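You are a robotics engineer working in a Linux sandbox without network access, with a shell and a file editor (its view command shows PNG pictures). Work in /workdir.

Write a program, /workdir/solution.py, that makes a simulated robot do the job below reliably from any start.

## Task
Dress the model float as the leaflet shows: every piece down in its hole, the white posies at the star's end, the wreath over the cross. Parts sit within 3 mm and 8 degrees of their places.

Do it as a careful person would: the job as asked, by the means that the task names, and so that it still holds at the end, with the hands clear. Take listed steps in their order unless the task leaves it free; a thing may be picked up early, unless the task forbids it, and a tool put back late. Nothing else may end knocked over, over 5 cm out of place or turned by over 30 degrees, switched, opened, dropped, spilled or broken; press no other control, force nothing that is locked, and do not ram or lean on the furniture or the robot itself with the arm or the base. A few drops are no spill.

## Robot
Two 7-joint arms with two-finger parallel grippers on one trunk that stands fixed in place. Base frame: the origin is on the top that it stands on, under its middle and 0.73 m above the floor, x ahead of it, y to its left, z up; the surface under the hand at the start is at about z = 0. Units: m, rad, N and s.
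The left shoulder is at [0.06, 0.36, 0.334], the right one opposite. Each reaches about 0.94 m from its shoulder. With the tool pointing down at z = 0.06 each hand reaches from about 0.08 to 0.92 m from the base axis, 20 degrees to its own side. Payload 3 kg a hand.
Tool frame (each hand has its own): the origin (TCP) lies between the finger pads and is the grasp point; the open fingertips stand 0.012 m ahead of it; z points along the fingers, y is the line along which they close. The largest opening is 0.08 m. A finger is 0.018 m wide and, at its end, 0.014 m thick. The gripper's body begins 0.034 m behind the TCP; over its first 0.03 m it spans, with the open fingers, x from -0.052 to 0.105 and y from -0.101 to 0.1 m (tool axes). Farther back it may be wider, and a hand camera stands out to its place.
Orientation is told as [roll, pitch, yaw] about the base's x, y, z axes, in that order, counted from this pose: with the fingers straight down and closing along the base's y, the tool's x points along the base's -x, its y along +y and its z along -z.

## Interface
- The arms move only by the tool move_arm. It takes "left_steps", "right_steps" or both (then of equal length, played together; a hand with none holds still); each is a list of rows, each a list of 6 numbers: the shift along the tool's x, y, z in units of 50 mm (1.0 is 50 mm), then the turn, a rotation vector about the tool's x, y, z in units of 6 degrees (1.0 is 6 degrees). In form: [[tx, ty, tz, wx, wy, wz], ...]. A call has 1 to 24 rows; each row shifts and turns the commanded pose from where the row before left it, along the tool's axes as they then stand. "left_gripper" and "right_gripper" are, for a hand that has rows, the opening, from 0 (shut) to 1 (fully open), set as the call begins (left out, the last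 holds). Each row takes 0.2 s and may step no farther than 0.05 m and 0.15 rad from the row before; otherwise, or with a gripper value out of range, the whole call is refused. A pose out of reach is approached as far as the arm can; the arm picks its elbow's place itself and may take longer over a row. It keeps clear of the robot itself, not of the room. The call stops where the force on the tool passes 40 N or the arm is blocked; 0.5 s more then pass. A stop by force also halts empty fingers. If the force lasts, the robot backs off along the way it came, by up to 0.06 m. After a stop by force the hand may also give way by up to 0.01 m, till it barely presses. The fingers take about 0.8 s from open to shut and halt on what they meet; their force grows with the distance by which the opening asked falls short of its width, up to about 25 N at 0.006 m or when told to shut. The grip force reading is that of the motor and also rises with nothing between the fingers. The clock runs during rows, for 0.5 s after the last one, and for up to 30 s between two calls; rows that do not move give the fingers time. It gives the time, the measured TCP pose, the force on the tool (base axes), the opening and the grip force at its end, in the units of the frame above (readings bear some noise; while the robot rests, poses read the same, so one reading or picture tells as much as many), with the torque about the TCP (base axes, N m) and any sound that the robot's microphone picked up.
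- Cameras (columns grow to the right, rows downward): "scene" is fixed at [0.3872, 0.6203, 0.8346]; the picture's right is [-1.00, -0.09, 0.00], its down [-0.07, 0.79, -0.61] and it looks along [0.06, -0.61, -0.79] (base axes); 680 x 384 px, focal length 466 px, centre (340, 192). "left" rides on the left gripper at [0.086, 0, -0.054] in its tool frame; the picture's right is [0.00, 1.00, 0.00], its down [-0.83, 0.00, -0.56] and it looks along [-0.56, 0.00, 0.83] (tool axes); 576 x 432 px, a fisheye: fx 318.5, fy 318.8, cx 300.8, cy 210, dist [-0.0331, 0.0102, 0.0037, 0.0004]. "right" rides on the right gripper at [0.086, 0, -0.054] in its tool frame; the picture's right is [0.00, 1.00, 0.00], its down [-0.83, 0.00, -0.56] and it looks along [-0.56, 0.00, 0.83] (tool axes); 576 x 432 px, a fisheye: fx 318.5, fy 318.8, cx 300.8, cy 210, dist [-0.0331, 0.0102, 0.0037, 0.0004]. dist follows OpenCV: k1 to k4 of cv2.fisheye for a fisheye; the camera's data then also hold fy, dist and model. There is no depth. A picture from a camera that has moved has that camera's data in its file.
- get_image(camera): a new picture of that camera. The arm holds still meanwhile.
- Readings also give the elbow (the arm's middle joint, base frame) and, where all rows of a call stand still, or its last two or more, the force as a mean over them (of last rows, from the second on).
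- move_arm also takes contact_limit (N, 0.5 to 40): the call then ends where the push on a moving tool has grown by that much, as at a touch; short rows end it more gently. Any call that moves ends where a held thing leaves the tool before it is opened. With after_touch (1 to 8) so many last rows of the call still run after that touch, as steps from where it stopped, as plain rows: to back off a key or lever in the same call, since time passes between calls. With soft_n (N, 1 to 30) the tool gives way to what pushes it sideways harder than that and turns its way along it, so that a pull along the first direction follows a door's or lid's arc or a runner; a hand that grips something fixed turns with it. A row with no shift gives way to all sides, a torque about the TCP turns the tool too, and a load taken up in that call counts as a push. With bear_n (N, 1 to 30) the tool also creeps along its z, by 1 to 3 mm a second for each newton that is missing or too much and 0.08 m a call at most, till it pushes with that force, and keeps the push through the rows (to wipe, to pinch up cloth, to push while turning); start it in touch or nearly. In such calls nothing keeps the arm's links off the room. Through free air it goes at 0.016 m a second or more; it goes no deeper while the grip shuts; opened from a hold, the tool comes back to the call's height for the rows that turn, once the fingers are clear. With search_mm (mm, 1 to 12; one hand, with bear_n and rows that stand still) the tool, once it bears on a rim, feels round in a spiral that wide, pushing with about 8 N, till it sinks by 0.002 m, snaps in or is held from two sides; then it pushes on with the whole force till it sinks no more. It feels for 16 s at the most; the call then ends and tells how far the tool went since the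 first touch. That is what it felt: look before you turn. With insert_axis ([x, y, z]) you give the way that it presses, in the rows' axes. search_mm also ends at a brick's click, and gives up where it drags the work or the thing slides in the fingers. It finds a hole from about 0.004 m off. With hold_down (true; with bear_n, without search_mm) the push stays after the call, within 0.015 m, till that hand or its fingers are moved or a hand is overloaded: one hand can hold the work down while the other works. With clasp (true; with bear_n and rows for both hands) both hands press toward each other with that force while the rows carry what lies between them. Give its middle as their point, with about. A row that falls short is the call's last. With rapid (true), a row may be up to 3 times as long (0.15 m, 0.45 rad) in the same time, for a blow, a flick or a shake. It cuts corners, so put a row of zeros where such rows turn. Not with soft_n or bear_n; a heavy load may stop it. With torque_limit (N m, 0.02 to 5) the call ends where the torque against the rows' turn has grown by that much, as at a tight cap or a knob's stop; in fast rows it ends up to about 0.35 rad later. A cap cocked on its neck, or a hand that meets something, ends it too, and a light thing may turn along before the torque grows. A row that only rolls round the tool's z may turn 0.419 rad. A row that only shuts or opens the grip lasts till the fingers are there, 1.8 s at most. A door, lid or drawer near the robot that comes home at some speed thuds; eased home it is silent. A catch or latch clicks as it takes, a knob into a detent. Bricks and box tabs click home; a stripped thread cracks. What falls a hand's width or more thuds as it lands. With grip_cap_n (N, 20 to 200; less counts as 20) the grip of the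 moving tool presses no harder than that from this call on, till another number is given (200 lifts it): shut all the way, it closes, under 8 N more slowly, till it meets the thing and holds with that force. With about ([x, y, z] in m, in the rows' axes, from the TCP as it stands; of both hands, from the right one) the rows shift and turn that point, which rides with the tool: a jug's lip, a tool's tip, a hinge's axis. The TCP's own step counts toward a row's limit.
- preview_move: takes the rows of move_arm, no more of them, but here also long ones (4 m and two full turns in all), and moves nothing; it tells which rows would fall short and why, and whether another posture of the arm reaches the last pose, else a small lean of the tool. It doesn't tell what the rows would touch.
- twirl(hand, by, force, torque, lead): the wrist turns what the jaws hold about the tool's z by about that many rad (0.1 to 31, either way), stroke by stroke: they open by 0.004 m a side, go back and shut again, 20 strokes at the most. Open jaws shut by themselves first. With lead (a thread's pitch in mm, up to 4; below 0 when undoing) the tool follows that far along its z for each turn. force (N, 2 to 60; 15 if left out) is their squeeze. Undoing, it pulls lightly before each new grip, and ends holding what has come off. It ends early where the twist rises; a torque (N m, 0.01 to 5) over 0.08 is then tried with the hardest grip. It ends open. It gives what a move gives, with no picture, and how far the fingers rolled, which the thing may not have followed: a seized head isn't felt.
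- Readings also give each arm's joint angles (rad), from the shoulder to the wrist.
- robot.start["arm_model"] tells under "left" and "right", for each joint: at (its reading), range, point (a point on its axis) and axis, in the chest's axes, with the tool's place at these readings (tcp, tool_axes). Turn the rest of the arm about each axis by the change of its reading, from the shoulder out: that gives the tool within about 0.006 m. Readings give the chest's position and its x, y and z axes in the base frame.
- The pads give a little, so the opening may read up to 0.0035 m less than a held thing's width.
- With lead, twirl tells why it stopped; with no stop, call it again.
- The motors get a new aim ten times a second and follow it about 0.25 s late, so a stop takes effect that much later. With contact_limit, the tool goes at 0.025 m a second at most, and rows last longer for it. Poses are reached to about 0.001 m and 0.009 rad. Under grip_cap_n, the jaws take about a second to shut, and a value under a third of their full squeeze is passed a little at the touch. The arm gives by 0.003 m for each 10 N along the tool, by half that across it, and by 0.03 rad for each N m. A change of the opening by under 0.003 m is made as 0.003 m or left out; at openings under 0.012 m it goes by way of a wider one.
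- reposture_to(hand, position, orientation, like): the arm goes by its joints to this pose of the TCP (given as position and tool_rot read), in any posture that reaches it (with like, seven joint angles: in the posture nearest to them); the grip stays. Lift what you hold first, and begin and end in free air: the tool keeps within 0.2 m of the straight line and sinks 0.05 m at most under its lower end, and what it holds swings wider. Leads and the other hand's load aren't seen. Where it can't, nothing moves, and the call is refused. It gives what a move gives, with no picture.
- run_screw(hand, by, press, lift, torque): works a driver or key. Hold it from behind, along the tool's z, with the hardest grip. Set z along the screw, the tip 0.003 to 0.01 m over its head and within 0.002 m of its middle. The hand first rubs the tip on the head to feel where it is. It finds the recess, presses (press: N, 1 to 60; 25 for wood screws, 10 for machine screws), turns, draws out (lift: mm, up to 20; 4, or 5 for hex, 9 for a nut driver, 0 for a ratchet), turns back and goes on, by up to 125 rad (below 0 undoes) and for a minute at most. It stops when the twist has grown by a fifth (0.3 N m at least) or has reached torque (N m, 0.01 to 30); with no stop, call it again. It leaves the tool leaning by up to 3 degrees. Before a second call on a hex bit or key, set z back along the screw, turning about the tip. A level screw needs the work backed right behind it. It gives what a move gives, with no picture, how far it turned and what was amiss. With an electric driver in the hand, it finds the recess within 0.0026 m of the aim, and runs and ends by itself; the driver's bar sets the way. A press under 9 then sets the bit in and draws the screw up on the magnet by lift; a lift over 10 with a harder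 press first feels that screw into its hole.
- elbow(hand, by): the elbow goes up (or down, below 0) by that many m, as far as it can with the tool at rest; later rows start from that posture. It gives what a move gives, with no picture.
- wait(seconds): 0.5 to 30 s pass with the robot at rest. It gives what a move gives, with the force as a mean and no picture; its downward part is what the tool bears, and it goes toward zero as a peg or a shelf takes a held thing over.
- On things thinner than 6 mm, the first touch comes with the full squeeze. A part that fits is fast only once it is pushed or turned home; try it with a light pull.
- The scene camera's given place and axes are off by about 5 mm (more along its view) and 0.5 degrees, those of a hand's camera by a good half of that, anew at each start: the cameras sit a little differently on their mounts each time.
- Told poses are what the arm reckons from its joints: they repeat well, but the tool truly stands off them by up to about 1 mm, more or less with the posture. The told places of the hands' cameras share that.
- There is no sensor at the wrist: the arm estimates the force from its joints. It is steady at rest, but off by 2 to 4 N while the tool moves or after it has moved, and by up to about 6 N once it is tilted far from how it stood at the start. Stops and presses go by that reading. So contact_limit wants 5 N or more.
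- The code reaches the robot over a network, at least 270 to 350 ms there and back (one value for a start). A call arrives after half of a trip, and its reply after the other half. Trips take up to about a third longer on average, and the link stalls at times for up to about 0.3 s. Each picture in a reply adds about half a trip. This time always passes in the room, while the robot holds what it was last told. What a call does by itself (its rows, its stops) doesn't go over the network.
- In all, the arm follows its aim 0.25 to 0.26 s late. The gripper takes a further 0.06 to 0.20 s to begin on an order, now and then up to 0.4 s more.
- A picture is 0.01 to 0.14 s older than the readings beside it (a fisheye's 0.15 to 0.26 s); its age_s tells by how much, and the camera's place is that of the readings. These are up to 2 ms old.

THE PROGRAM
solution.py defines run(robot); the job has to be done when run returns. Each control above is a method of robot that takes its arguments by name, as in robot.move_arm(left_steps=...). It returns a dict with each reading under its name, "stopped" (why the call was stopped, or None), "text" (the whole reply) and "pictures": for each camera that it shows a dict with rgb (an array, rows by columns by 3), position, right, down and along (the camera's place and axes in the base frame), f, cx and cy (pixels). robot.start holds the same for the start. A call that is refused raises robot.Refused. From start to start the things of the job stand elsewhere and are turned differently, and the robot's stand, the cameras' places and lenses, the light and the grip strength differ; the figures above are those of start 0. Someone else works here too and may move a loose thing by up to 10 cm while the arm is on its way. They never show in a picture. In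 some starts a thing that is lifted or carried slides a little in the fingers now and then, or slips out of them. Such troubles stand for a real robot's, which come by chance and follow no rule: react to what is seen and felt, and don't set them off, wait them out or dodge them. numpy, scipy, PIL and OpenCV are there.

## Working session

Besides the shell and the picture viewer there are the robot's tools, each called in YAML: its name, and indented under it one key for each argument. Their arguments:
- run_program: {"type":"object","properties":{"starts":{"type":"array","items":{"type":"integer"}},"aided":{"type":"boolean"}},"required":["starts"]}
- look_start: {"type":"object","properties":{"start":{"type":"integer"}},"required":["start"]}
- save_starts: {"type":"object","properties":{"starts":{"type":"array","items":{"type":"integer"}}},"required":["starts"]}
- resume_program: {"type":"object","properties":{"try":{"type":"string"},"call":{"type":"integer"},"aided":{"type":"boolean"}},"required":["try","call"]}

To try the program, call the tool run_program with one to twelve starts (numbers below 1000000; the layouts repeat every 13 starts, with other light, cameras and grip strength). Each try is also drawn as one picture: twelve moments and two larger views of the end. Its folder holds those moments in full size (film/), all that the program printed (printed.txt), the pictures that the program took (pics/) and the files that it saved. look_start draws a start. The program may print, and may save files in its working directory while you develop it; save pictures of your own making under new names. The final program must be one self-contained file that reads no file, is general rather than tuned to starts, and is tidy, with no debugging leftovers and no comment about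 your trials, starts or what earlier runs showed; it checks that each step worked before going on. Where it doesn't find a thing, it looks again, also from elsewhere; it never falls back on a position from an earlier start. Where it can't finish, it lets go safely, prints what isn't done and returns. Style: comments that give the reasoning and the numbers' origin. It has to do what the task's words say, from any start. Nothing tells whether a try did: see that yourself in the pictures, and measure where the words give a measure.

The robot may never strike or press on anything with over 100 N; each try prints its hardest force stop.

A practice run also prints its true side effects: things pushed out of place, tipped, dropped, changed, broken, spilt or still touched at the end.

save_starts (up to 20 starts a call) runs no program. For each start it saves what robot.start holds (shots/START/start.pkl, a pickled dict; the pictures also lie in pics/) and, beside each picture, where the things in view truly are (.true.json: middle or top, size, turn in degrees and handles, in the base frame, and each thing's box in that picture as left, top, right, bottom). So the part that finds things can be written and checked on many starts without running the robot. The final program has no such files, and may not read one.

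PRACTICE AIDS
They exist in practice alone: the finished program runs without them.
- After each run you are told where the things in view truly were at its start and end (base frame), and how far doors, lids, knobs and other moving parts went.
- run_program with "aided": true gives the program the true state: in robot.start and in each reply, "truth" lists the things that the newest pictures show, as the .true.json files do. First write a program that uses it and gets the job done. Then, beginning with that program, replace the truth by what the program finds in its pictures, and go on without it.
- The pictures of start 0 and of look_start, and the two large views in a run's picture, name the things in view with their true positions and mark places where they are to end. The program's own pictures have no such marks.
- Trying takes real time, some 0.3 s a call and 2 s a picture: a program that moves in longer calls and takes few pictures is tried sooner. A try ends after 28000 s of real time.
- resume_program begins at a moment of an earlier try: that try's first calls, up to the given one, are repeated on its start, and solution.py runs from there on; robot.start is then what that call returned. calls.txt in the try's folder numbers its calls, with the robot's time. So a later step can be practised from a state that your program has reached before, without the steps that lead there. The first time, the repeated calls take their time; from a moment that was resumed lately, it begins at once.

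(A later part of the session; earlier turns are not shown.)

```bash
cd /workdir; sed -n '/^def guesses_around/,$p' src/47_finding.py; grep -n "rests\|class Thing" -A0 src/*.py; sed -n '/^class Thing/,/^$/p' src/*.py; grep -n "^FLAT\|^FREE" src/*.py; cat dev/hook.py
```

```text
def guesses_around(backdrops, kind, material, seed, level):
    """Good poses of a piece that have this material at the seed: at rest on the level under it, and of any turn."""
    model, n = MODELS[kind], 400
    skin = model.skin[model.skin_materials == MATERIAL[material]]
    anchors = pose(skin[RANDOM.integers(len(skin), size=n)])
    rests = model.rests[RANDOM.integers(0 if level > 0 else 1, len(model.rests), n)]
    rests = pose(UP * level, rot(np.outer(RANDOM.uniform(-np.pi, np.pi, n), UP))) @ rests
    rests = shifted(rests, (seed - (rests @ anchors)[:, :3, 3]) * (1, 1, 0))
    free = pose(seed, Rotation.from_quat(RANDOM.normal(size=(n, 4))).as_matrix()) @ inv(anchors)
    guesses = []
    for poses, slack, count, rounds in ((rests, FLAT, 10 if TURNS[kind] else 4, 5), (free, FREE, 4, 8)):
        poses = distinct(poses, judge(backdrops, model, poses, every=2)[0], count, TURNS[kind])
        poses, totals = climb(backdrops, model, poses, slack * 1.5, rounds, every=2)
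        guesses += [Thing(kind, model, T, slack) for T in distinct(poses, totals, count, TURNS[kind])]
    return guesses
src/20_models.py:97:            self.find_rests()
--
src/20_models.py:120:    def find_rests(self):
--
src/20_models.py:128:        rests = pose(np.outer(-faces[:, 3], UP), swing(faces[:, :3], -UP))
src/20_models.py:129:        self.rests = np.concatenate([np.eye(4)[None], shifted(rests, spot(rests, self.centre) * (-1, -1, 0))])
--
src/20_models.py:185:# A piece's frame has z along its axis and its origin where it rests on the
--
src/30_seeing.py:93:# How far a fit may move a thing (three shifts, three turns) that rests on a known level, and one that leans on something.
--
src/30_seeing.py:98:class Thing:
--
src/47_finding.py:193:    rests = model.rests[RANDOM.integers(0 if level > 0 else 1, len(model.rests), n)]
src/47_finding.py:194:    rests = pose(UP * level, rot(np.outer(RANDOM.uniform(-np.pi, np.pi, n), UP))) @ rests
src/47_finding.py:195:    rests = shifted(rests, (seed - (rests @ anchors)[:, :3, 3]) * (1, 1, 0))
--
src/47_finding.py:198:    for poses, slack, count, rounds in ((rests, FLAT, 10 if TURNS[kind] else 4, 5), (free, FREE, 4, 8)):
--
src/48_scene.py:28:            cross, Place(7, "wreath", (0, 0), TIER + 21 + 92, on=cross)]  # it rests on the crossbar
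--
src/70_job.py:269:        # One view places a piece that rests on a known level; a leaning one needs views from several sides.
class Thing:
    def __init__(self, kind, model, T, slack=FLAT):
        self.kind, self.model, self.T, self.slack = kind, model, T, slack

src/30_seeing.py:94:FLAT = np.array([4 * MM, 4 * MM, 1e-6, 1e-6, 1e-6, 10 * DEG])
src/30_seeing.py:95:FREE = np.array([4 * MM] * 3 + [10 * DEG] * 3)

# ---- dev hook
import pickle as _pk, time as _tm, sys as _sys, builtins as _bi, functools as _ft
np.set_printoptions(precision=2,suppress=True,linewidth=220)
_log=open('log.txt','w',buffering=1)
def log(*a): _bi.print(*a,file=_log)
def print(*a):
    _bi.print(f'[{_N[0]}]',*[str(x)[:130] for x in a]); log('PRINT',*a); _SB[0]+=str(a[0]).startswith('Setback')
    if _SB[0]>=CAP[0] and str(a[0]).startswith('Setback'): raise Abort
_order=Arm.order; _look=Arm.look; _N=[0,0]; _J=[None]; _TR=[None]
def _o(self,control,**k):
    if self.readings['t']>CAP[1]: raise Abort
    _N[0]+=1
    try: st=_order(self,control,**k)
    except Hitch as e: log(f'    [{_N[0]}] REFUSED',self.side,control,self.joints.round(1),np.round(k.get('like',0),1),str(e)[-90:]); raise
    r=self.readings
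    if 'like' in k and np.abs(self.joints-k['like']).max()>.1: log('    OTHER POSTURE',self.joints.round(2),np.round(k['like'],2))
    if st and self.load and 'left the tool' in st: _N[0]+=1
    rows=k.get(self.side+'_steps',[]); opt={a.replace(self.side+'_','')[:4]:(round(b,2) if isinstance(b,float) else b) for a,b in k.items() if not a.endswith('_steps') and a not in('like','position','orientation','hand','insert_axis')}
    log(f"    [{_N[0]}] t{r['t']:.0f} {self.side[0]} {control[:4]} n{len(rows)}",*[f'{a}={b}' for a,b in opt.items()],(self.tool[:3,3]*1e3).round(1),'q',self.joints.round(1),'F',self.reading('force').round(0),'w%.1f'%(self.width*1e3),(st or '')[:110].replace('the force on the tool changed by as much as was asked','TOUCH').split(';')[0], r['text'][r['text'].find('search'):][:200] if 'search_mm' in k else '', 'SOUND '+str(r.get('sound')) if r.get('sound') else '')
    return st
def _l(self,*a,**k):
    _N[0]+=1; _N[1]+=1; r=self.robot.get_image
    class P:
        def get_image(s,**kw):
            x=r(**kw); _N[1]>1 or log(list(x),x['stopped']); p=dict(x['pictures'][self.side]); p['reading']={a:b for a,b in {**self.readings,**x}.items() if a not in('pictures','truth','arm_model','text')}; p['truth']=_TR[0]=x.get('truth'); p['mount']=self.mount.copy(); p['white']=self.white.copy(); p['side']=self.side
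            p['load']=None if self.load is None else (self.load.kind,self.load.T,self.load.gripped)
            S=_J[0].scene; p['things']=[(t.kind,t.T,t.slack is FLAT) for t in S.things] if S else []
            q=dict(p); q['rgb']=cv2.imencode('.png',np.asarray(p['rgb']))[1]; _pk.dump(q,open('v%03d.pkl'%_N[1],'wb')); return x
    keep=self.robot; self.robot=P()
    try: v=_look(self,*a,**k)
    finally: self.robot=keep
    v.name='v%03d'%_N[1]; log(f'    [{_N[0]}] look',self.side,v.name); return v
_follow=Arm.follow
def _fo(self,goals,*a,**k):
    if k.get('preview',True):
        rb=self.robot
        class P:
            Refused=rb.Refused
            def __getattr__(s,n): return getattr(rb,n)
            def preview_move(s,**kw):
                _N[0]+=1; r=rb.preview_move(**kw)
                if 'every row is in reach' not in r['text']: log(f'    [{_N[0]}] PREVIEW',r['text'][:330])
                return r
        self.robot=P()
        try: return _follow(self,goals,*a,**k)
        finally: self.robot=rb
    return _follow(self,goals,*a,**k)
Arm.follow=_fo
_fp=find_path
def find_path(arm,q,heights):
    try: return _fp(arm,q,heights)
    except Hitch: log('    NOPATH',arm.side,arm.joints.round(1),q.round(1)); raise
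class Abort(BaseException): pass
CAP=[14,3000]; _SB=[0]
Arm.order=_o; Arm.look=_l
_NAME={id(m):k for k,m in [*MODELS.items(),('float',FLOAT),('board',BOARD),('leaflet',LEAFLET)]}
_fit=Fit.__init__
def _f(self,model,T,views,*a,**k):
    _fit(self,model,T,views,*a,**k)
    f=_sys._getframe(1); who=f.f_code.co_name
    if who=='fit': who=f.f_back.f_code.co_name
    if who in('rate','<genexpr>') or self.count==0: return
    c=spot(self.T,model.centre); d=(c-spot(T,model.centre))*1e3; tr=''
    for t in _TR[0] or []:
        if _NAME[id(model)].split()[-1] in t['name'] and np.linalg.norm(c-t['centre'])<.02: tr='true-err %s'%((c-t['centre'])*1e3).round(1)
    log(f'      fit {who} {_NAME[id(model)]} n{self.count} s{self.support:.2f} w{self.weakest:.2f} d{d.round(1)} r{(turn_of(self.T[:3,:3]@T[:3,:3].T)/DEG).round(1)}',tr)
Fit.__init__=_f
def _d(x):
    if isinstance(x,Pick): return f"<{x.piece.kind} {(x.piece.centre*1e3).round()} {x.arm.side} {x.site.role}{x.site.height*1e3:.0f} m{x.margin*1e3:.1f} tilt{angle(x.tool[:3,2],-UP)/DEG:.0f} op{x.opening*1e3:.0f} sk{angle(squareness(x.site,x.piece.T[:3,:3],x.tool[:3,:3]),x.tool[:3,1])/DEG:.0f} ptilt{angle(x.piece.T[:3,2],UP)/DEG:.0f}>"
    if isinstance(x,Push): return f"<PUSH {x.piece.kind} {(x.piece.centre*1e3).round()} {x.arm.side} by {(x.stroke*1e3).round()} z{x.tool[2,3]*1e3:.0f} op{x.opening*1e3:.0f} merit{x.merit:.1f}>"
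    if isinstance(x,Arm): return x.side
    if isinstance(x,Place): return f'{x.kind}@{(x.T[:2,3]*1e3).round()}'
    if isinstance(x,np.ndarray) and x.shape==(3,): return str((x*1e3).round())
    if isinstance(x,Thing): return f'{x.kind}{(x.centre*1e3).round()}'
    return ''
def _wrap(name):
    fn=getattr(Job,name,None)
    if fn is None: return
    def w(self,*a,**k):
        _J[0]=self; t=_tm.process_time()
        if name not in('choose_pick','choose_push','choose_rescue','find_load','run'): log('>',name,*map(_d,a))
        r=fn(self,*a,**k)
        if name=='run': import resource; print('END cpu %.0f rss %d MB t %.0f'%(_tm.process_time(),resource.getrusage(0).ru_maxrss/1024,self.arms[0].readings['t']))
        if name=='search': S=self.scene; log('  searched: missing',{k:S.missing(k) for k in MODELS if S.missing(k)},[_d(p)+('' if p.slack is FLAT else 'FREE')+' %.2f'%p.support for p in S.loose if np.linalg.norm(p.centre-a[0])<.1])
        if name in('choose_pick','choose_push'): log('  chose',_d(r),'%.1fs'%(_tm.process_time()-t))
        if name=='choose_rescue' and r: log('  RESCUE',_d(r))
        if name=='find_load': L=a[0].load; log('      load',L.kind,(L.T[:3,3]*1e3).round(1),L.T[:3,2].round(3),'s%.2f'%L.support)
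        if name=='tune': log('  mount',(a[0].mount[:3,3]*1e3).round(1),(turn_of(a[0].mount[:3,:3])/DEG).round(2))
        if name=='survey':
            S=self.scene; log('  scene float',(S.float.T[:2,3]*1e3).round(),round(np.arctan2(S.float.T[1,0],S.float.T[0,0])/DEG,1),'boards',len(S.boards),'seated',len(S.seated),'missing',{k:S.missing(k) for k in MODELS if S.missing(k)},'odd',[_d(p)+('' if p.slack is FLAT else 'FREE') for p in S.loose if p.T[2,2]<.99],'cpu %.0f'%(_tm.process_time()-t))
        return r
    setattr(Job,name,w)
for _n in 'run survey tune choose_pick take hand_over seat find_load lay_down push search choose_push choose_clearing choose_rescue let_go inspect'.split(): _wrap(_n)
_run=run
def run(robot):
    try: _run(robot)
    except Abort: _bi.print('ABORTED at',_N[0],'t',_J[0].arms[0].readings['t'],'seated',len(_J[0].scene.seated))
```

```bash
cd /workdir; cat src/50_arms.py
```

```text
# ---------------------------------------------------------------- arms

LINK = 0.058  # the radius of the arm's links and joints


class Arm:
    """One arm with its hand and camera. Both arms share `readings`, the newest reply."""

    # An elbow-up posture with the wrist in the middle of its range, and how much each joint is drawn to it.
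    REST = np.array([0, 0, 0, 2.1, 0, 1.1, -0.785])
    PULL = np.array([0.1, 0.2, 0.5, 0.2, 0.5, 0.3, 0.0])

    def __init__(self, robot, side, readings):
        self.robot, self.side, self.readings = robot, side, readings
        self.sign = 1 if side == "left" else -1
        model = robot.start["arm_model"][side]
        chest = pose(readings["chest position"], np.array(readings["chest axes"]).T)
        self.at, self.range = np.array(model["at"]), np.array(model["range"])
        self.points, self.axes = carry(chest, np.array(model["point"])), unit(np.array(model["axis"]) @ chest[:3, :3].T)
        self.tool_at = chest @ pose(model["tcp"], rot(turn_of(np.array(model["tool_axes"]).T)))
        self.mount = np.eye(4)    # how far the camera sits off its place
        self.calibrated = False
        self.white = np.ones(3)   # the table's colour in this camera
        self.load = None          # the piece in the fingers
        self.other = None

    def reading(self, name):
        return np.array(self.readings[f"{self.side}_{name}"])

    @property
    def tool(self):
        return pose(self.reading("position"), Rotation.from_euler("xyz", self.reading("tool_rot")).as_matrix() @ FINGERS_DOWN)

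    @property
    def joints(self):
        return self.reading("joint angles")

    @property
    def width(self):
        return float(self.reading("width"))

    def forward(self, q):
        """For n postures: the tool's poses, and the points and directions of the joints' axes."""
        R, t, points, axes = np.eye(3), np.zeros((len(q), 3)), [], []
        for point, axis, change in zip(self.points, self.axes, (q - self.at).T[:, :, None, None]):
            points.append(R @ point + t)
            axes.append(R @ axis + 0 * t)
            cross = np.cross(np.eye(3), axis)
            R = R @ (np.eye(3) + np.sin(change) * cross + (1 - np.cos(change)) * (cross @ cross))
            t = points[-1] - R @ point
        return pose(t, R) @ self.tool_at, np.stack(points, 1), np.stack(axes, 1)

    def solve(self, tools, near=None, swivel=0.0):
        """Postures for these tool poses, and how far each stays from a joint's end (below 0: out of reach).

        They are the nearest to the postures `near`, or else to the rest posture. `swivel` draws
        the third joint toward that reading, which lays the elbow over to one side.
        """
        rest = self.REST + np.eye(7)[2] * swivel
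        if near is None:
            q = np.tile(rest, (len(tools), 1))
            q[:, 0] = self.turn_toward(spot(tools, (0, 0, -0.2))) - swivel
            q[:, 6] += self.twist(self.forward(q)[0], tools)
        else:
            q = np.array(np.broadcast_to(near, (len(tools), 7)))
        low, high = self.range[:, 0] + 0.05, self.range[:, 1] - 0.05
        draws = near is None or swivel != 0
        for left in range(30 if draws else 14, -1, -1):
            now, points, axes = self.forward(q)
            # A radian counts as 0.3 m; the damping keeps the steps small near a stretched or folded arm.
            miss = np.hstack([tools[:, :3, 3] - now[:, :3, 3], 0.3 * turn_of(tools[:, :3, :3] @ np.swapaxes(now[:, :3, :3], 1, 2))])
            drawn = draws and left > 6
            if left == 0 or not drawn and np.abs(miss).max(initial=0) < 0.05 * MM:
                break
            slopes = np.concatenate([np.cross(axes, now[:, None, :3, 3] - points), 0.3 * axes], 2)
            drift = (rest - q) * self.PULL * 0.3 * drawn
            wanted = miss - np.einsum("nij,ni->nj", slopes, drift)
            step = drift + (slopes @ np.linalg.solve(np.swapaxes(slopes, 1, 2) @ slopes + 5e-4 * np.eye(6), wanted[..., None]))[..., 0]
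            q = q + step / np.maximum(1, np.abs(step).max(1) / 0.4)[:, None]
            q[:, :6] = np.clip(q[:, :6], low[:6], high[:6])
        if draws:
            q[:, 6] = (q[:, 6] - self.REST[6] + np.pi) % (2 * np.pi) - np.pi + self.REST[6]
        spare = np.minimum(q - self.range[:, 0], self.range[:, 1] - q).min(1)
        return q, np.where(np.linalg.norm(miss, axis=1) < 1.5 * MM, spare, -1.0)

    def turn_toward(self, points):
        """The first joint's reading at which the arm points at these places."""
        out = points - self.points[0]
        return np.arctan2(out[..., 1], out[..., 0]) * np.sign(self.axes[0, 2])

    def twist(self, now, tools):
        """The last joint's turn that best brings the tool's x axis round to where it is wanted."""
        x = np.einsum("nij,ni->nj", swing(now[:, :3, 2], tools[:, :3, 2]) @ now[:, :3, :3], tools[:, :3, 0])
        return np.arctan2(x[:, 1], x[:, 0]) * np.sign(self.axes[6] @ self.tool_at[:3, 2])

    def balls(self, q):
        """Centres of balls of radius LINK that cover the arm from the wrist back; the first seven lie below the elbow."""
        tools, p, a = self.forward(q)
        p, a = np.swapaxes(p, 0, 1), np.swapaxes(a, 0, 1)
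        along = unit(a[4] * np.sum(a[4] * (p[4] - p[3]), -1, keepdims=True))  # the two arms count this joint opposite ways
        forearm = [p[4] - along * back + a[5] * side for back, side in ((0, 0), (0, 0.072), (0.08, 0.062), (0.16, 0.03), (0.23, 0), (0.3, 0))]
        knuckles = [p[joint] + a[joint] * side * half for joint, half in ((3, 0.055), (1, 0.07)) for side in (-1, 1)]
        return np.stack([spot(tools, (0, 0, -0.22)), *forearm, *knuckles, *(p[1] + (p[2] - p[1]) * share for share in (0.3, 0.55, 0.8))], 1)

    def order(self, control, **arguments):
        try:
            self.readings.update(getattr(self.robot, control)(**arguments))
        except self.robot.Refused as refusal:
            raise Hitch(f"the {self.side} arm's order was refused: {refusal}")
        stopped = self.readings["stopped"]
        if stopped and self.load and "left the tool" in stopped:
            self.readings.update(self.robot.wait(seconds=1))  # the opening tells, once the fingers have shut
        return stopped

    def follow(self, goals, step=0.045, opening=None, preview=True, **options):
        """Move straight from goal to goal. Gives why the arm was stopped, or None.

        An arm that falls short strays from its way, so the rows are previewed first.
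        """
        goals = list(goals)
        if opening is not None:
            options[self.side + "_gripper"] = float(np.clip(opening / OPEN, 0, 1))
        while goals:
            rows, at = [], self.tool  # a call's rows count from where the tool is
            while goals and len(rows) < 24:
                whole = inv(at) @ goals[0]
                count = int(max(np.linalg.norm(whole[:3, 3]) / step, np.linalg.norm(turn_of(whole[:3, :3])) / 0.14)) + 1
                end = between(at, goals[0], 1 / count) if count > 1 else goals.pop(0)
                change, at = inv(at) @ end, end
                rows.append(np.r_[change[:3, 3] / (50 * MM), turn_of(change[:3, :3]) / (6 * DEG)].tolist())
            steps = {self.side + "_steps": rows}
            if preview and "short by" in self.robot.preview_move(**steps)["text"]:
                raise Hitch(f"the {self.side} hand can't get there from its posture")
            if stopped := self.order("move_arm", **steps, **options):
                return stopped
            if not self.is_at(at, 12 * MM):
                return "it has strayed from its way"
        return None

    def expect_free(self, stopped):
        if stopped:
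            raise Trouble(f"the {self.side} hand didn't get to its aim: {stopped}")

    def is_at(self, goal, within):
        miss = inv(goal) @ self.tool
        return np.linalg.norm(miss[:3, 3]) < within and np.linalg.norm(turn_of(miss[:3, :3])) < within / 0.12

    def grip(self, opening):
        self.follow([self.tool], opening=opening, preview=False)

    def withdraw(self, goal, step=0.006):
        """Go back the way that the hand came, slowly, so that a pin or a finger slides out without catching."""
        self.follow([goal], step, preview=False)

    def feel_to(self, goals, step=0.02):
        """Move through the goals till the hand touches something. 6 N is just over the force reading's drift."""
        self.follow(goals, step, contact_limit=6)
        return self.is_at(goals[-1], 3 * MM)

    def feel_for_hole(self):
        """Bear on a rim and feel round it in a spiral, straight down whichever way the hand leans."""
        self.order("move_arm", **{self.side + "_steps": [[0] * 6] * 3}, bear_n=8, search_mm=4,
                   insert_axis=(-UP @ self.tool[:3, :3]).tolist())

    def turn_joints(self, q):
        """Go to a posture with all joints turning evenly. Rows would let the elbow drift, so they are the second choice."""
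        way = self.forward(np.linspace(self.joints, q, 17))[0]
        places = way[:, :3, 3]
        bulge = np.linalg.norm(places - np.linspace(places[0], places[-1], 17), axis=1).max()
        if bulge > 0.15 or places[:, 2].min() < places[[0, -1], 2].min() - 0.04:  # the robot allows 0.2 and 0.05
            self.turn_joints((self.joints + q) / 2)
            self.turn_joints(q)
            return
        try:
            stopped = self.order("reposture_to", hand=self.side, position=places[-1].tolist(), like=q.tolist(),
                                 orientation=Rotation.from_matrix(way[-1, :3, :3] @ FINGERS_DOWN).as_euler("xyz").tolist())
        except Hitch:
            stopped = self.follow(way[1:])
        self.expect_free(stopped)

    def look(self):
        other_hand = Thing("hand", Model(gripper_solids(self.other.width), spacing=None), self.other.tool)
        self.readings.update(self.robot.get_image(camera=self.side))
        return View(self.readings["pictures"][self.side], self.mount, self.white, self.tool, self.width, [other_hand])

    @property
    def held(self):
        """The load in the base frame."""
        return Thing(self.load.kind, self.load.model, self.tool @ self.load.T)
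```

```bash
cd /workdir; sed -n 85,132p src/20_models.py; sed -n 183,223p src/20_models.py; sed -n 93,238p src/30_seeing.py
```

```text
                for k, other in enumerate(others):
                    if face < other and normal @ hull.equations[other, :3] < 0.99999:
                        edges.append((*hull.points[np.delete(triangle, k)], normal, hull.equations[other, :3],
                                      [ROUGHNESS.get(material, 0.3) * MM] * 3))
        self.planes, self.starts, self.edges = np.vstack(planes), np.array(starts), np.array(edges)
        self.materials = np.array([MATERIAL[name] for name, _ in solids])
        self.corners = np.vstack([corners for _, corners in solids]) * MM
        self.centre = (self.corners.min(0) + self.corners.max(0)) / 2
        self.radius = np.linalg.norm(self.corners - self.centre, axis=1).max()
        if spacing:
            self.sample_skin(np.array(facets, float), 240 if self.radius < 0.1 else 2000)
            self.sample_edges(spacing * MM)
            self.find_rests()

    def sample_skin(self, facets, count):
        """Points spread evenly over the outer skin, and the area that each shows toward each of SIDES."""
        random = np.random.default_rng(0)
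        area = np.linalg.norm(np.cross(facets[:, 1] - facets[:, 0], facets[:, 2] - facets[:, 0]), axis=1) / 2
        chosen = facets[random.choice(len(facets), 4 * count, p=area / area.sum())]
        points = np.einsum("ni,nij->nj", random.dirichlet(np.ones(3), len(chosen)), chosen[:, :3])
        outer = self.distance(points + chosen[:, 3] * 0.1 * MM) > 0
        self.skin, chosen = points[outer][:count], chosen[outer][:count]
        self.skin_materials = self.materials[chosen[:, 4, 0].astype(int)]
        self.shown = np.maximum(SIDES @ chosen[:, 3].T, 0) * area.sum() * outer.mean() / count
        for shown, side in zip(self.shown, SIDES):
            eye = self.centre + side * 8 * self.radius
            shown *= self.cast(np.eye(4), eye, unit(self.skin - eye))[0] > np.linalg.norm(self.skin - eye, axis=1) - MM

    def sample_edges(self, spacing):
        """Points along the edges, for clearances; of those in one cell the outermost stays."""
        points = np.vstack([np.linspace(a, b, int(np.linalg.norm(b - a) / spacing) + 2) for a, b in self.edges[:, :2]])
        points = points[np.argsort(-np.linalg.norm(points - self.centre, axis=1))]
        points = points[self.distance(points) > -0.3 * MM]
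        self.cloud = points[np.unique(np.floor(points / spacing), axis=0, return_index=True)[1]]

    def find_rests(self):
        """The poses in which it can lie on a level face with its centre over the origin; the first is in a hole."""
        faces, weight = ConvexHull(self.corners).equations, self.skin.mean(0) * (0, 0, 1)
        height = -(faces[:, :3] @ weight + faces[:, 3])
        feet = weight + faces[:, :3] * height[:, None]
        stable = np.flatnonzero((feet @ faces[:, :3].T + faces[:, 3]).max(1) < 1e-6)
        alike = np.round(np.stack([faces[stable, 2] * 20, height[stable] / MM / 2], 1))
        faces = faces[stable[np.unique(alike, axis=0, return_index=True)[1]]]
        rests = pose(np.outer(-faces[:, 3], UP), swing(faces[:, :3], -UP))
        self.rests = np.concatenate([np.eye(4)[None], shifted(rests, spot(rests, self.centre) * (-1, -1, 0))])

    def distance(self, points):
        """At most the distance from the model; below zero inside it."""
STAND = Model(STAND_SOLIDS, spacing=None)

# A piece's frame has z along its axis and its origin where it rests on the
# face that it is stuck into; its pin is below that.
PIN = [(-12, 2.5), (-10, 4), (0, 4)]


def posy(colour):
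    return Model([lathe("silver", PIN), lathe(colour, [(0, 10.7), (3, 10.7), (8, 6)]),
                  lathe(colour, [(8, 6), (13, 11), (26, 11), (30, 8.5)]), lathe(colour, [(30, 8.5), (35, 11.5)]),
                  lathe("leaf", [(35, 12), (37, 12)]), lathe(colour, [(37, 11.5), (40, 14), (46, 14), (48.5, 10)]),
                  lathe(colour, [(48.5, 8), (51, 9.5), (55, 9), (58.5, 4)])])


MODELS = {
    "mound": Model([box("board", 8.8, 8.8, (-12, 0)),
                    lathe("red", [(0, 26.2), (6, 26.8), (12, 26.1), (18, 24.9), (24, 20.1), (MOUND, 14.3)], sides=20),
                    square_hole(0, 0, MOUND, 6.4, 6.4)]),
    "knocker": Model([box("gold", 8.8, 3.8, (-12, 0)), box("walnut", 21, 9, (0, 5)),
                      loft("gold", [(5, 18.3, 6), (13, 18.3, 6), (15.5, 14.5, 6), (18.4, 7, 6)]),
                      loft("gold", [(18.4, 7, 6), (25, 6.5, 6), (28, 3.5, 6)])]),
    "candlestick": Model([lathe("gold", PIN), lathe("gold", [(0, 11.6), (4, 11.6), (9, 4.5)]),
                          lathe("gold", [(9, 4.5), (12, 7.4), (18, 4)]),
                          lathe("gold", [(18, 4), (23.4, 9.3), (40, 9.3)]), round_hole(0, 0, 40, 7.1)]),
    "white posy": posy("white"),
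    "pink posy": posy("pink"),
    "lantern": Model([lathe("silver", PIN), lathe("silver", [(0, 12), (3, 12), (9, 4.5)]),
                      lathe("silver", [(9, 4.5), (20, 4.5)]), lathe("silver", [(20, 4.5), (24.7, 12.8), (27, 12.8)]),
                      lathe("amber", [(27, 12.3), (56, 12.3)]), lathe("silver", [(56, 14.2), (61, 14.2), (71, 2.3)]),
                      lathe("silver", [(71, 2), (75, 3.2), (79, 0.6)], sides=8)]),
    "taper": Model([lathe("wax", [(-14, 4.3), (-12, 6), (43.5, 6), (45.5, 4)])]),
    "cross": Model([box("walnut", 6, 6, (-14, 112)), box("walnut", 49, 6, (80, 92)),
                    loft("gold", [(111, 6.5, 6.5), (118, 6.5, 6.5), (126, 2, 2)])]
                   + [box("gold", (s * 49, s * 54), 6.5, (79.5, 92.5)) for s in (-1, 1)]
                   + [box("white", (s * 28, s * 40), 7, (80, 93)) for s in (-1, 1)]
                   + [box("white", (s * 28, s * 40.5), (t * 6, t * 7), (35, 80)) for s, t in four(1, 1)]),
    "wreath": Model([lathe("yellow", [(0, 15.3), (14, 15.3)]), lathe("yellow", [(3, 15), (5.5, 19.2), (8.5, 19.2), (11, 15)]),
                     round_hole(0, 0, 0, 9.4), round_hole(0, 0, 14, 9.4)]),
}

TURNS = {kind: {"mound": 4, "knocker": 2, "cross": 2}.get(kind, 0) for kind in MODELS}  # like turns in a circle; 0: round
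# How far a fit may move a thing (three shifts, three turns) that rests on a known level, and one that leans on something.
FLAT = np.array([4 * MM, 4 * MM, 1e-6, 1e-6, 1e-6, 10 * DEG])
FREE = np.array([4 * MM] * 3 + [10 * DEG] * 3)


class Thing:
    def __init__(self, kind, model, T, slack=FLAT):
        self.kind, self.model, self.T, self.slack = kind, model, T, slack

    @property
    def centre(self):
        return spot(self.T, self.model.centre)


def outline(view, model, T, others, step):
    """Points (model frame) where the picture must show an edge, with the edge's normal and its roughness in pixels."""
    eye = view.eye
    a, b, n1, n2, rough = np.swapaxes(model.edges, 0, 1)
    to_eye = spot(inv(T), eye) - a
    front1, front2 = (n1 * to_eye).sum(1) > 0, (n2 * to_eye).sum(1) > 0
    drawn = (front1 != front2) | (front1 & ((n1 * n2).sum(1) < 0.75))
    a, b, rough = a[drawn], b[drawn], rough[drawn, 0]
    length = np.linalg.norm(view.project(carry(T, a)) - view.project(carry(T, b)), axis=1)
    count = np.where(length > 0.7, np.ceil(np.minimum(length, 600) / step), 0).astype(int)
    edge = np.repeat(np.arange(len(a)), count)
    share = (np.arange(len(edge)) - np.repeat(np.cumsum(count) - count, count) + 0.5) / count[edge]
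    points = a[edge] + (b - a)[edge] * share[:, None]
    pixels = view.project(carry(T, points))
    along = unit(view.project(carry(T, points + unit(b - a)[edge] * 1e-4)) - pixels)
    keep = view.inside(pixels, 5)
    points, pixels, normals, rough = points[keep], pixels[keep], along[keep, ::-1] * (1, -1), rough[edge[keep]]
    # An edge shows where the two sides of it differ and nothing lies in front of it.
    reach = np.linalg.norm(carry(T, points) - eye, axis=1)
    rays = view.rays(np.vstack([pixels - 0.6 * normals, pixels + 0.6 * normals]))
    depth, material = (v.reshape(2, -1) for v in model.cast(T, eye, rays))
    far = np.minimum(depth, 9)
    keep = (material[0] != material[1]) | (np.abs(far[0] - far[1]) > 5 * MM)
    keep &= (far.max(0) > 0.99 * reach - MM) & (far.min(0) < 1.01 * reach + MM)
    points, pixels, normals, reach, rough = points[keep], pixels[keep], normals[keep], reach[keep], rough[keep]
    rays = view.rays(np.vstack([pixels - 2 * normals, pixels + 2 * normals]))
    cover = view.behind_hand(rays, 1.2 * MM)
    for other in [*others, *view.robot_parts]:
        cover = np.minimum(cover, other.model.cast(other.T, eye, rays)[0] + 3 * MM)
    keep = np.flatnonzero(cover.reshape(2, -1).min(0) > reach)
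    keep = keep[np.unique(np.floor(pixels[keep] / (0.6 * step)), axis=0, return_index=True)[1]]
    return points[keep], normals[keep], (rough * view.focal[0] / reach)[keep]


def find_edges(view, pixels, normals, spread):
    """The offset along each normal to the likeliest colour step within its spread, and how clear that step is (0 to 1)."""
    offsets = np.arange(-2 * spread.max() - 2.5, 2 * spread.max() + 2.6, 0.5)
    along = normals[:, ::-1] * (1, -1)
    line = pixels[:, None] + normals[:, None] * offsets[:, None]
    colour = sum(cv2.remap(view.smooth, (line + side * along[:, None]).astype(np.float32), None, cv2.INTER_CUBIC,
                           borderMode=cv2.BORDER_REPLICATE) for side in (-1, 0, 1)) / 3
    step = np.linalg.norm(colour[:, 2:] - colour[:, :-2], axis=2)
    before, here, after = step[:, :-2], step[:, 1:-1], step[:, 2:]
    # A step of 10 grey levels a pixel stands well over the grain; stronger ones aren't better.
    clear = here ** 2 / (here ** 2 + 10.0 ** 2)
    far = np.abs(offsets[2:-2]) / spread[:, None]
    merit = clear * here ** 0.3 * np.exp(-0.5 * far ** 2) * ((here >= before) & (here > after) & (far < 3.5))
    at = np.arange(len(pixels)), merit.argmax(1)
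    peak = 0.25 * (after - before)[at] / np.maximum((2 * here - before - after)[at], 1e-6)
    return offsets[2:-2][at[1]] + np.clip(peak, -0.25, 0.25), clear[at] * (merit[at] > 0)


def edge_equations(view, points, normals, rough, spread):
    """For outline points in the base frame: their misses, how clear they are, and the misses' slopes with a shift.

    A miss counts in pixels on a smooth edge, and in as much more as a rough one may stand off.
    """
    grain = np.hypot(1, rough)
    miss, clear = find_edges(view, view.project(points), normals, np.hypot(spread, rough))
    return miss / grain, clear, np.einsum("ni,nij->nj", normals, view.slopes(points)) / grain[:, None]


def weight_of(clear):
    """Errors along one outline go together, so a view counts as some 40 points of half a pixel."""
    return clear * min(1.0, 40 / len(clear)) / 0.5 ** 2


def solve_robustly(rows, miss, weight, prior, offset, spread):
    """The step that best removes the misses, with far-off ones discounted."""
    step = np.zeros(len(prior))
    for scale in (2.0, 1.0, 0.6, 0.6):
        w = weight / (1 + ((miss - rows @ step) / (scale * spread)) ** 2) ** 2
        information = rows.T @ (rows * w[:, None]) + np.diag(prior ** -2.0)
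        step = np.linalg.solve(information, rows.T @ (w * miss) - offset / prior ** 2)
    return step


class Fit:
    """The pose at which a model's outline best matches the views.

    The model may leave T by about `slack`: three shifts and three turns in `frame`.
    `support` is the share of the outline that lies on an edge in the pictures, and `weakest`
    that share among the edges that face the worst way: a box that slid along its side keeps the others.
    """

    def __init__(self, model, T, views, slack, frame=None, others=(), spreads=(4, 2, 1.2, 1)):
        frame = pose(spot(T, model.centre)) if frame is None else frame
        self.T, self.support, self.weakest, self.count = T, 0.0, 1.0, 0
        moved = np.zeros(6)
        step = 3 if model.radius < 0.1 else 7
        for spread in spreads:
            parts = []
            for view in views:
                points, normals, rough = outline(view, model, self.T, others, step)
                if len(points) >= 8:
                    points = carry(self.T, points)
                    miss, clear, slope = edge_equations(view, points, normals, rough, spread)
                    lever = np.cross(points - spot(frame, moved[:3]), slope)
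                    parts.append((np.hstack([slope @ frame[:3, :3], lever @ frame[:3, :3]]), miss, weight_of(clear), clear))
            if not parts:
                return
            rows, miss, weight, clear = (np.concatenate(part) for part in zip(*parts))
            change = solve_robustly(rows, miss, weight, slack, moved, spread)
            moved = moved + change
            self.T = frame @ pose(moved[:3], rot(moved[3:])) @ inv(frame) @ T
        on_edge = clear * np.exp(-0.5 * (miss - rows @ change) ** 2)
        facing_way = (unit(rows[:, :2]) @ rot(np.outer(np.arange(0, 180, 15) * DEG, UP))[:, :2, 0].T) ** 4
        self.support, self.count = on_edge.mean(), len(miss)
        self.weakest = ((on_edge @ facing_way + 6) / (facing_way.sum(0) + 6)).min()  # under six points prove nothing


def calibrate(thing, views, mount, others=()):
    """Find a camera's mount error (changed in place) together with the pose of a thing on the table."""
    prior = np.array([4 * MM] * 3 + [0.5 * DEG] * 3 + [0.1, 0.1, 0.3])
    for spread in (6, 4, 3, 2, 1.5, 1, 1):
        parts = []
        for view in views:
            points, normals, rough = outline(view, thing.model, thing.T, others, 5)
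            if len(points) >= 30:
                points, axes = carry(thing.T, points), view.camera[:3, :3]
                miss, clear, slope = edge_equations(view, points, normals, rough, spread)
                yaw = np.cross(points - thing.T[:3, 3], slope)[:, 2:]
                parts.append((np.hstack([-slope @ axes, -np.cross(points - view.eye, slope) @ axes, slope[:, :2], yaw]),
                              miss, 4 * weight_of(clear)))
        if not parts:
            return
        rows, miss, weight = (np.concatenate(part) for part in zip(*parts))
        offset = np.r_[mount[:3, 3], turn_of(mount[:3, :3]), 0, 0, 0]
        change = solve_robustly(rows, miss, weight, prior, offset, spread)
        mount[:] = mount @ pose(change[:3], rot(change[3:6]))
        thing.T = pose(thing.T[:3, 3] + (*change[6:8], 0), rot(UP * change[8]) @ thing.T[:3, :3])
```

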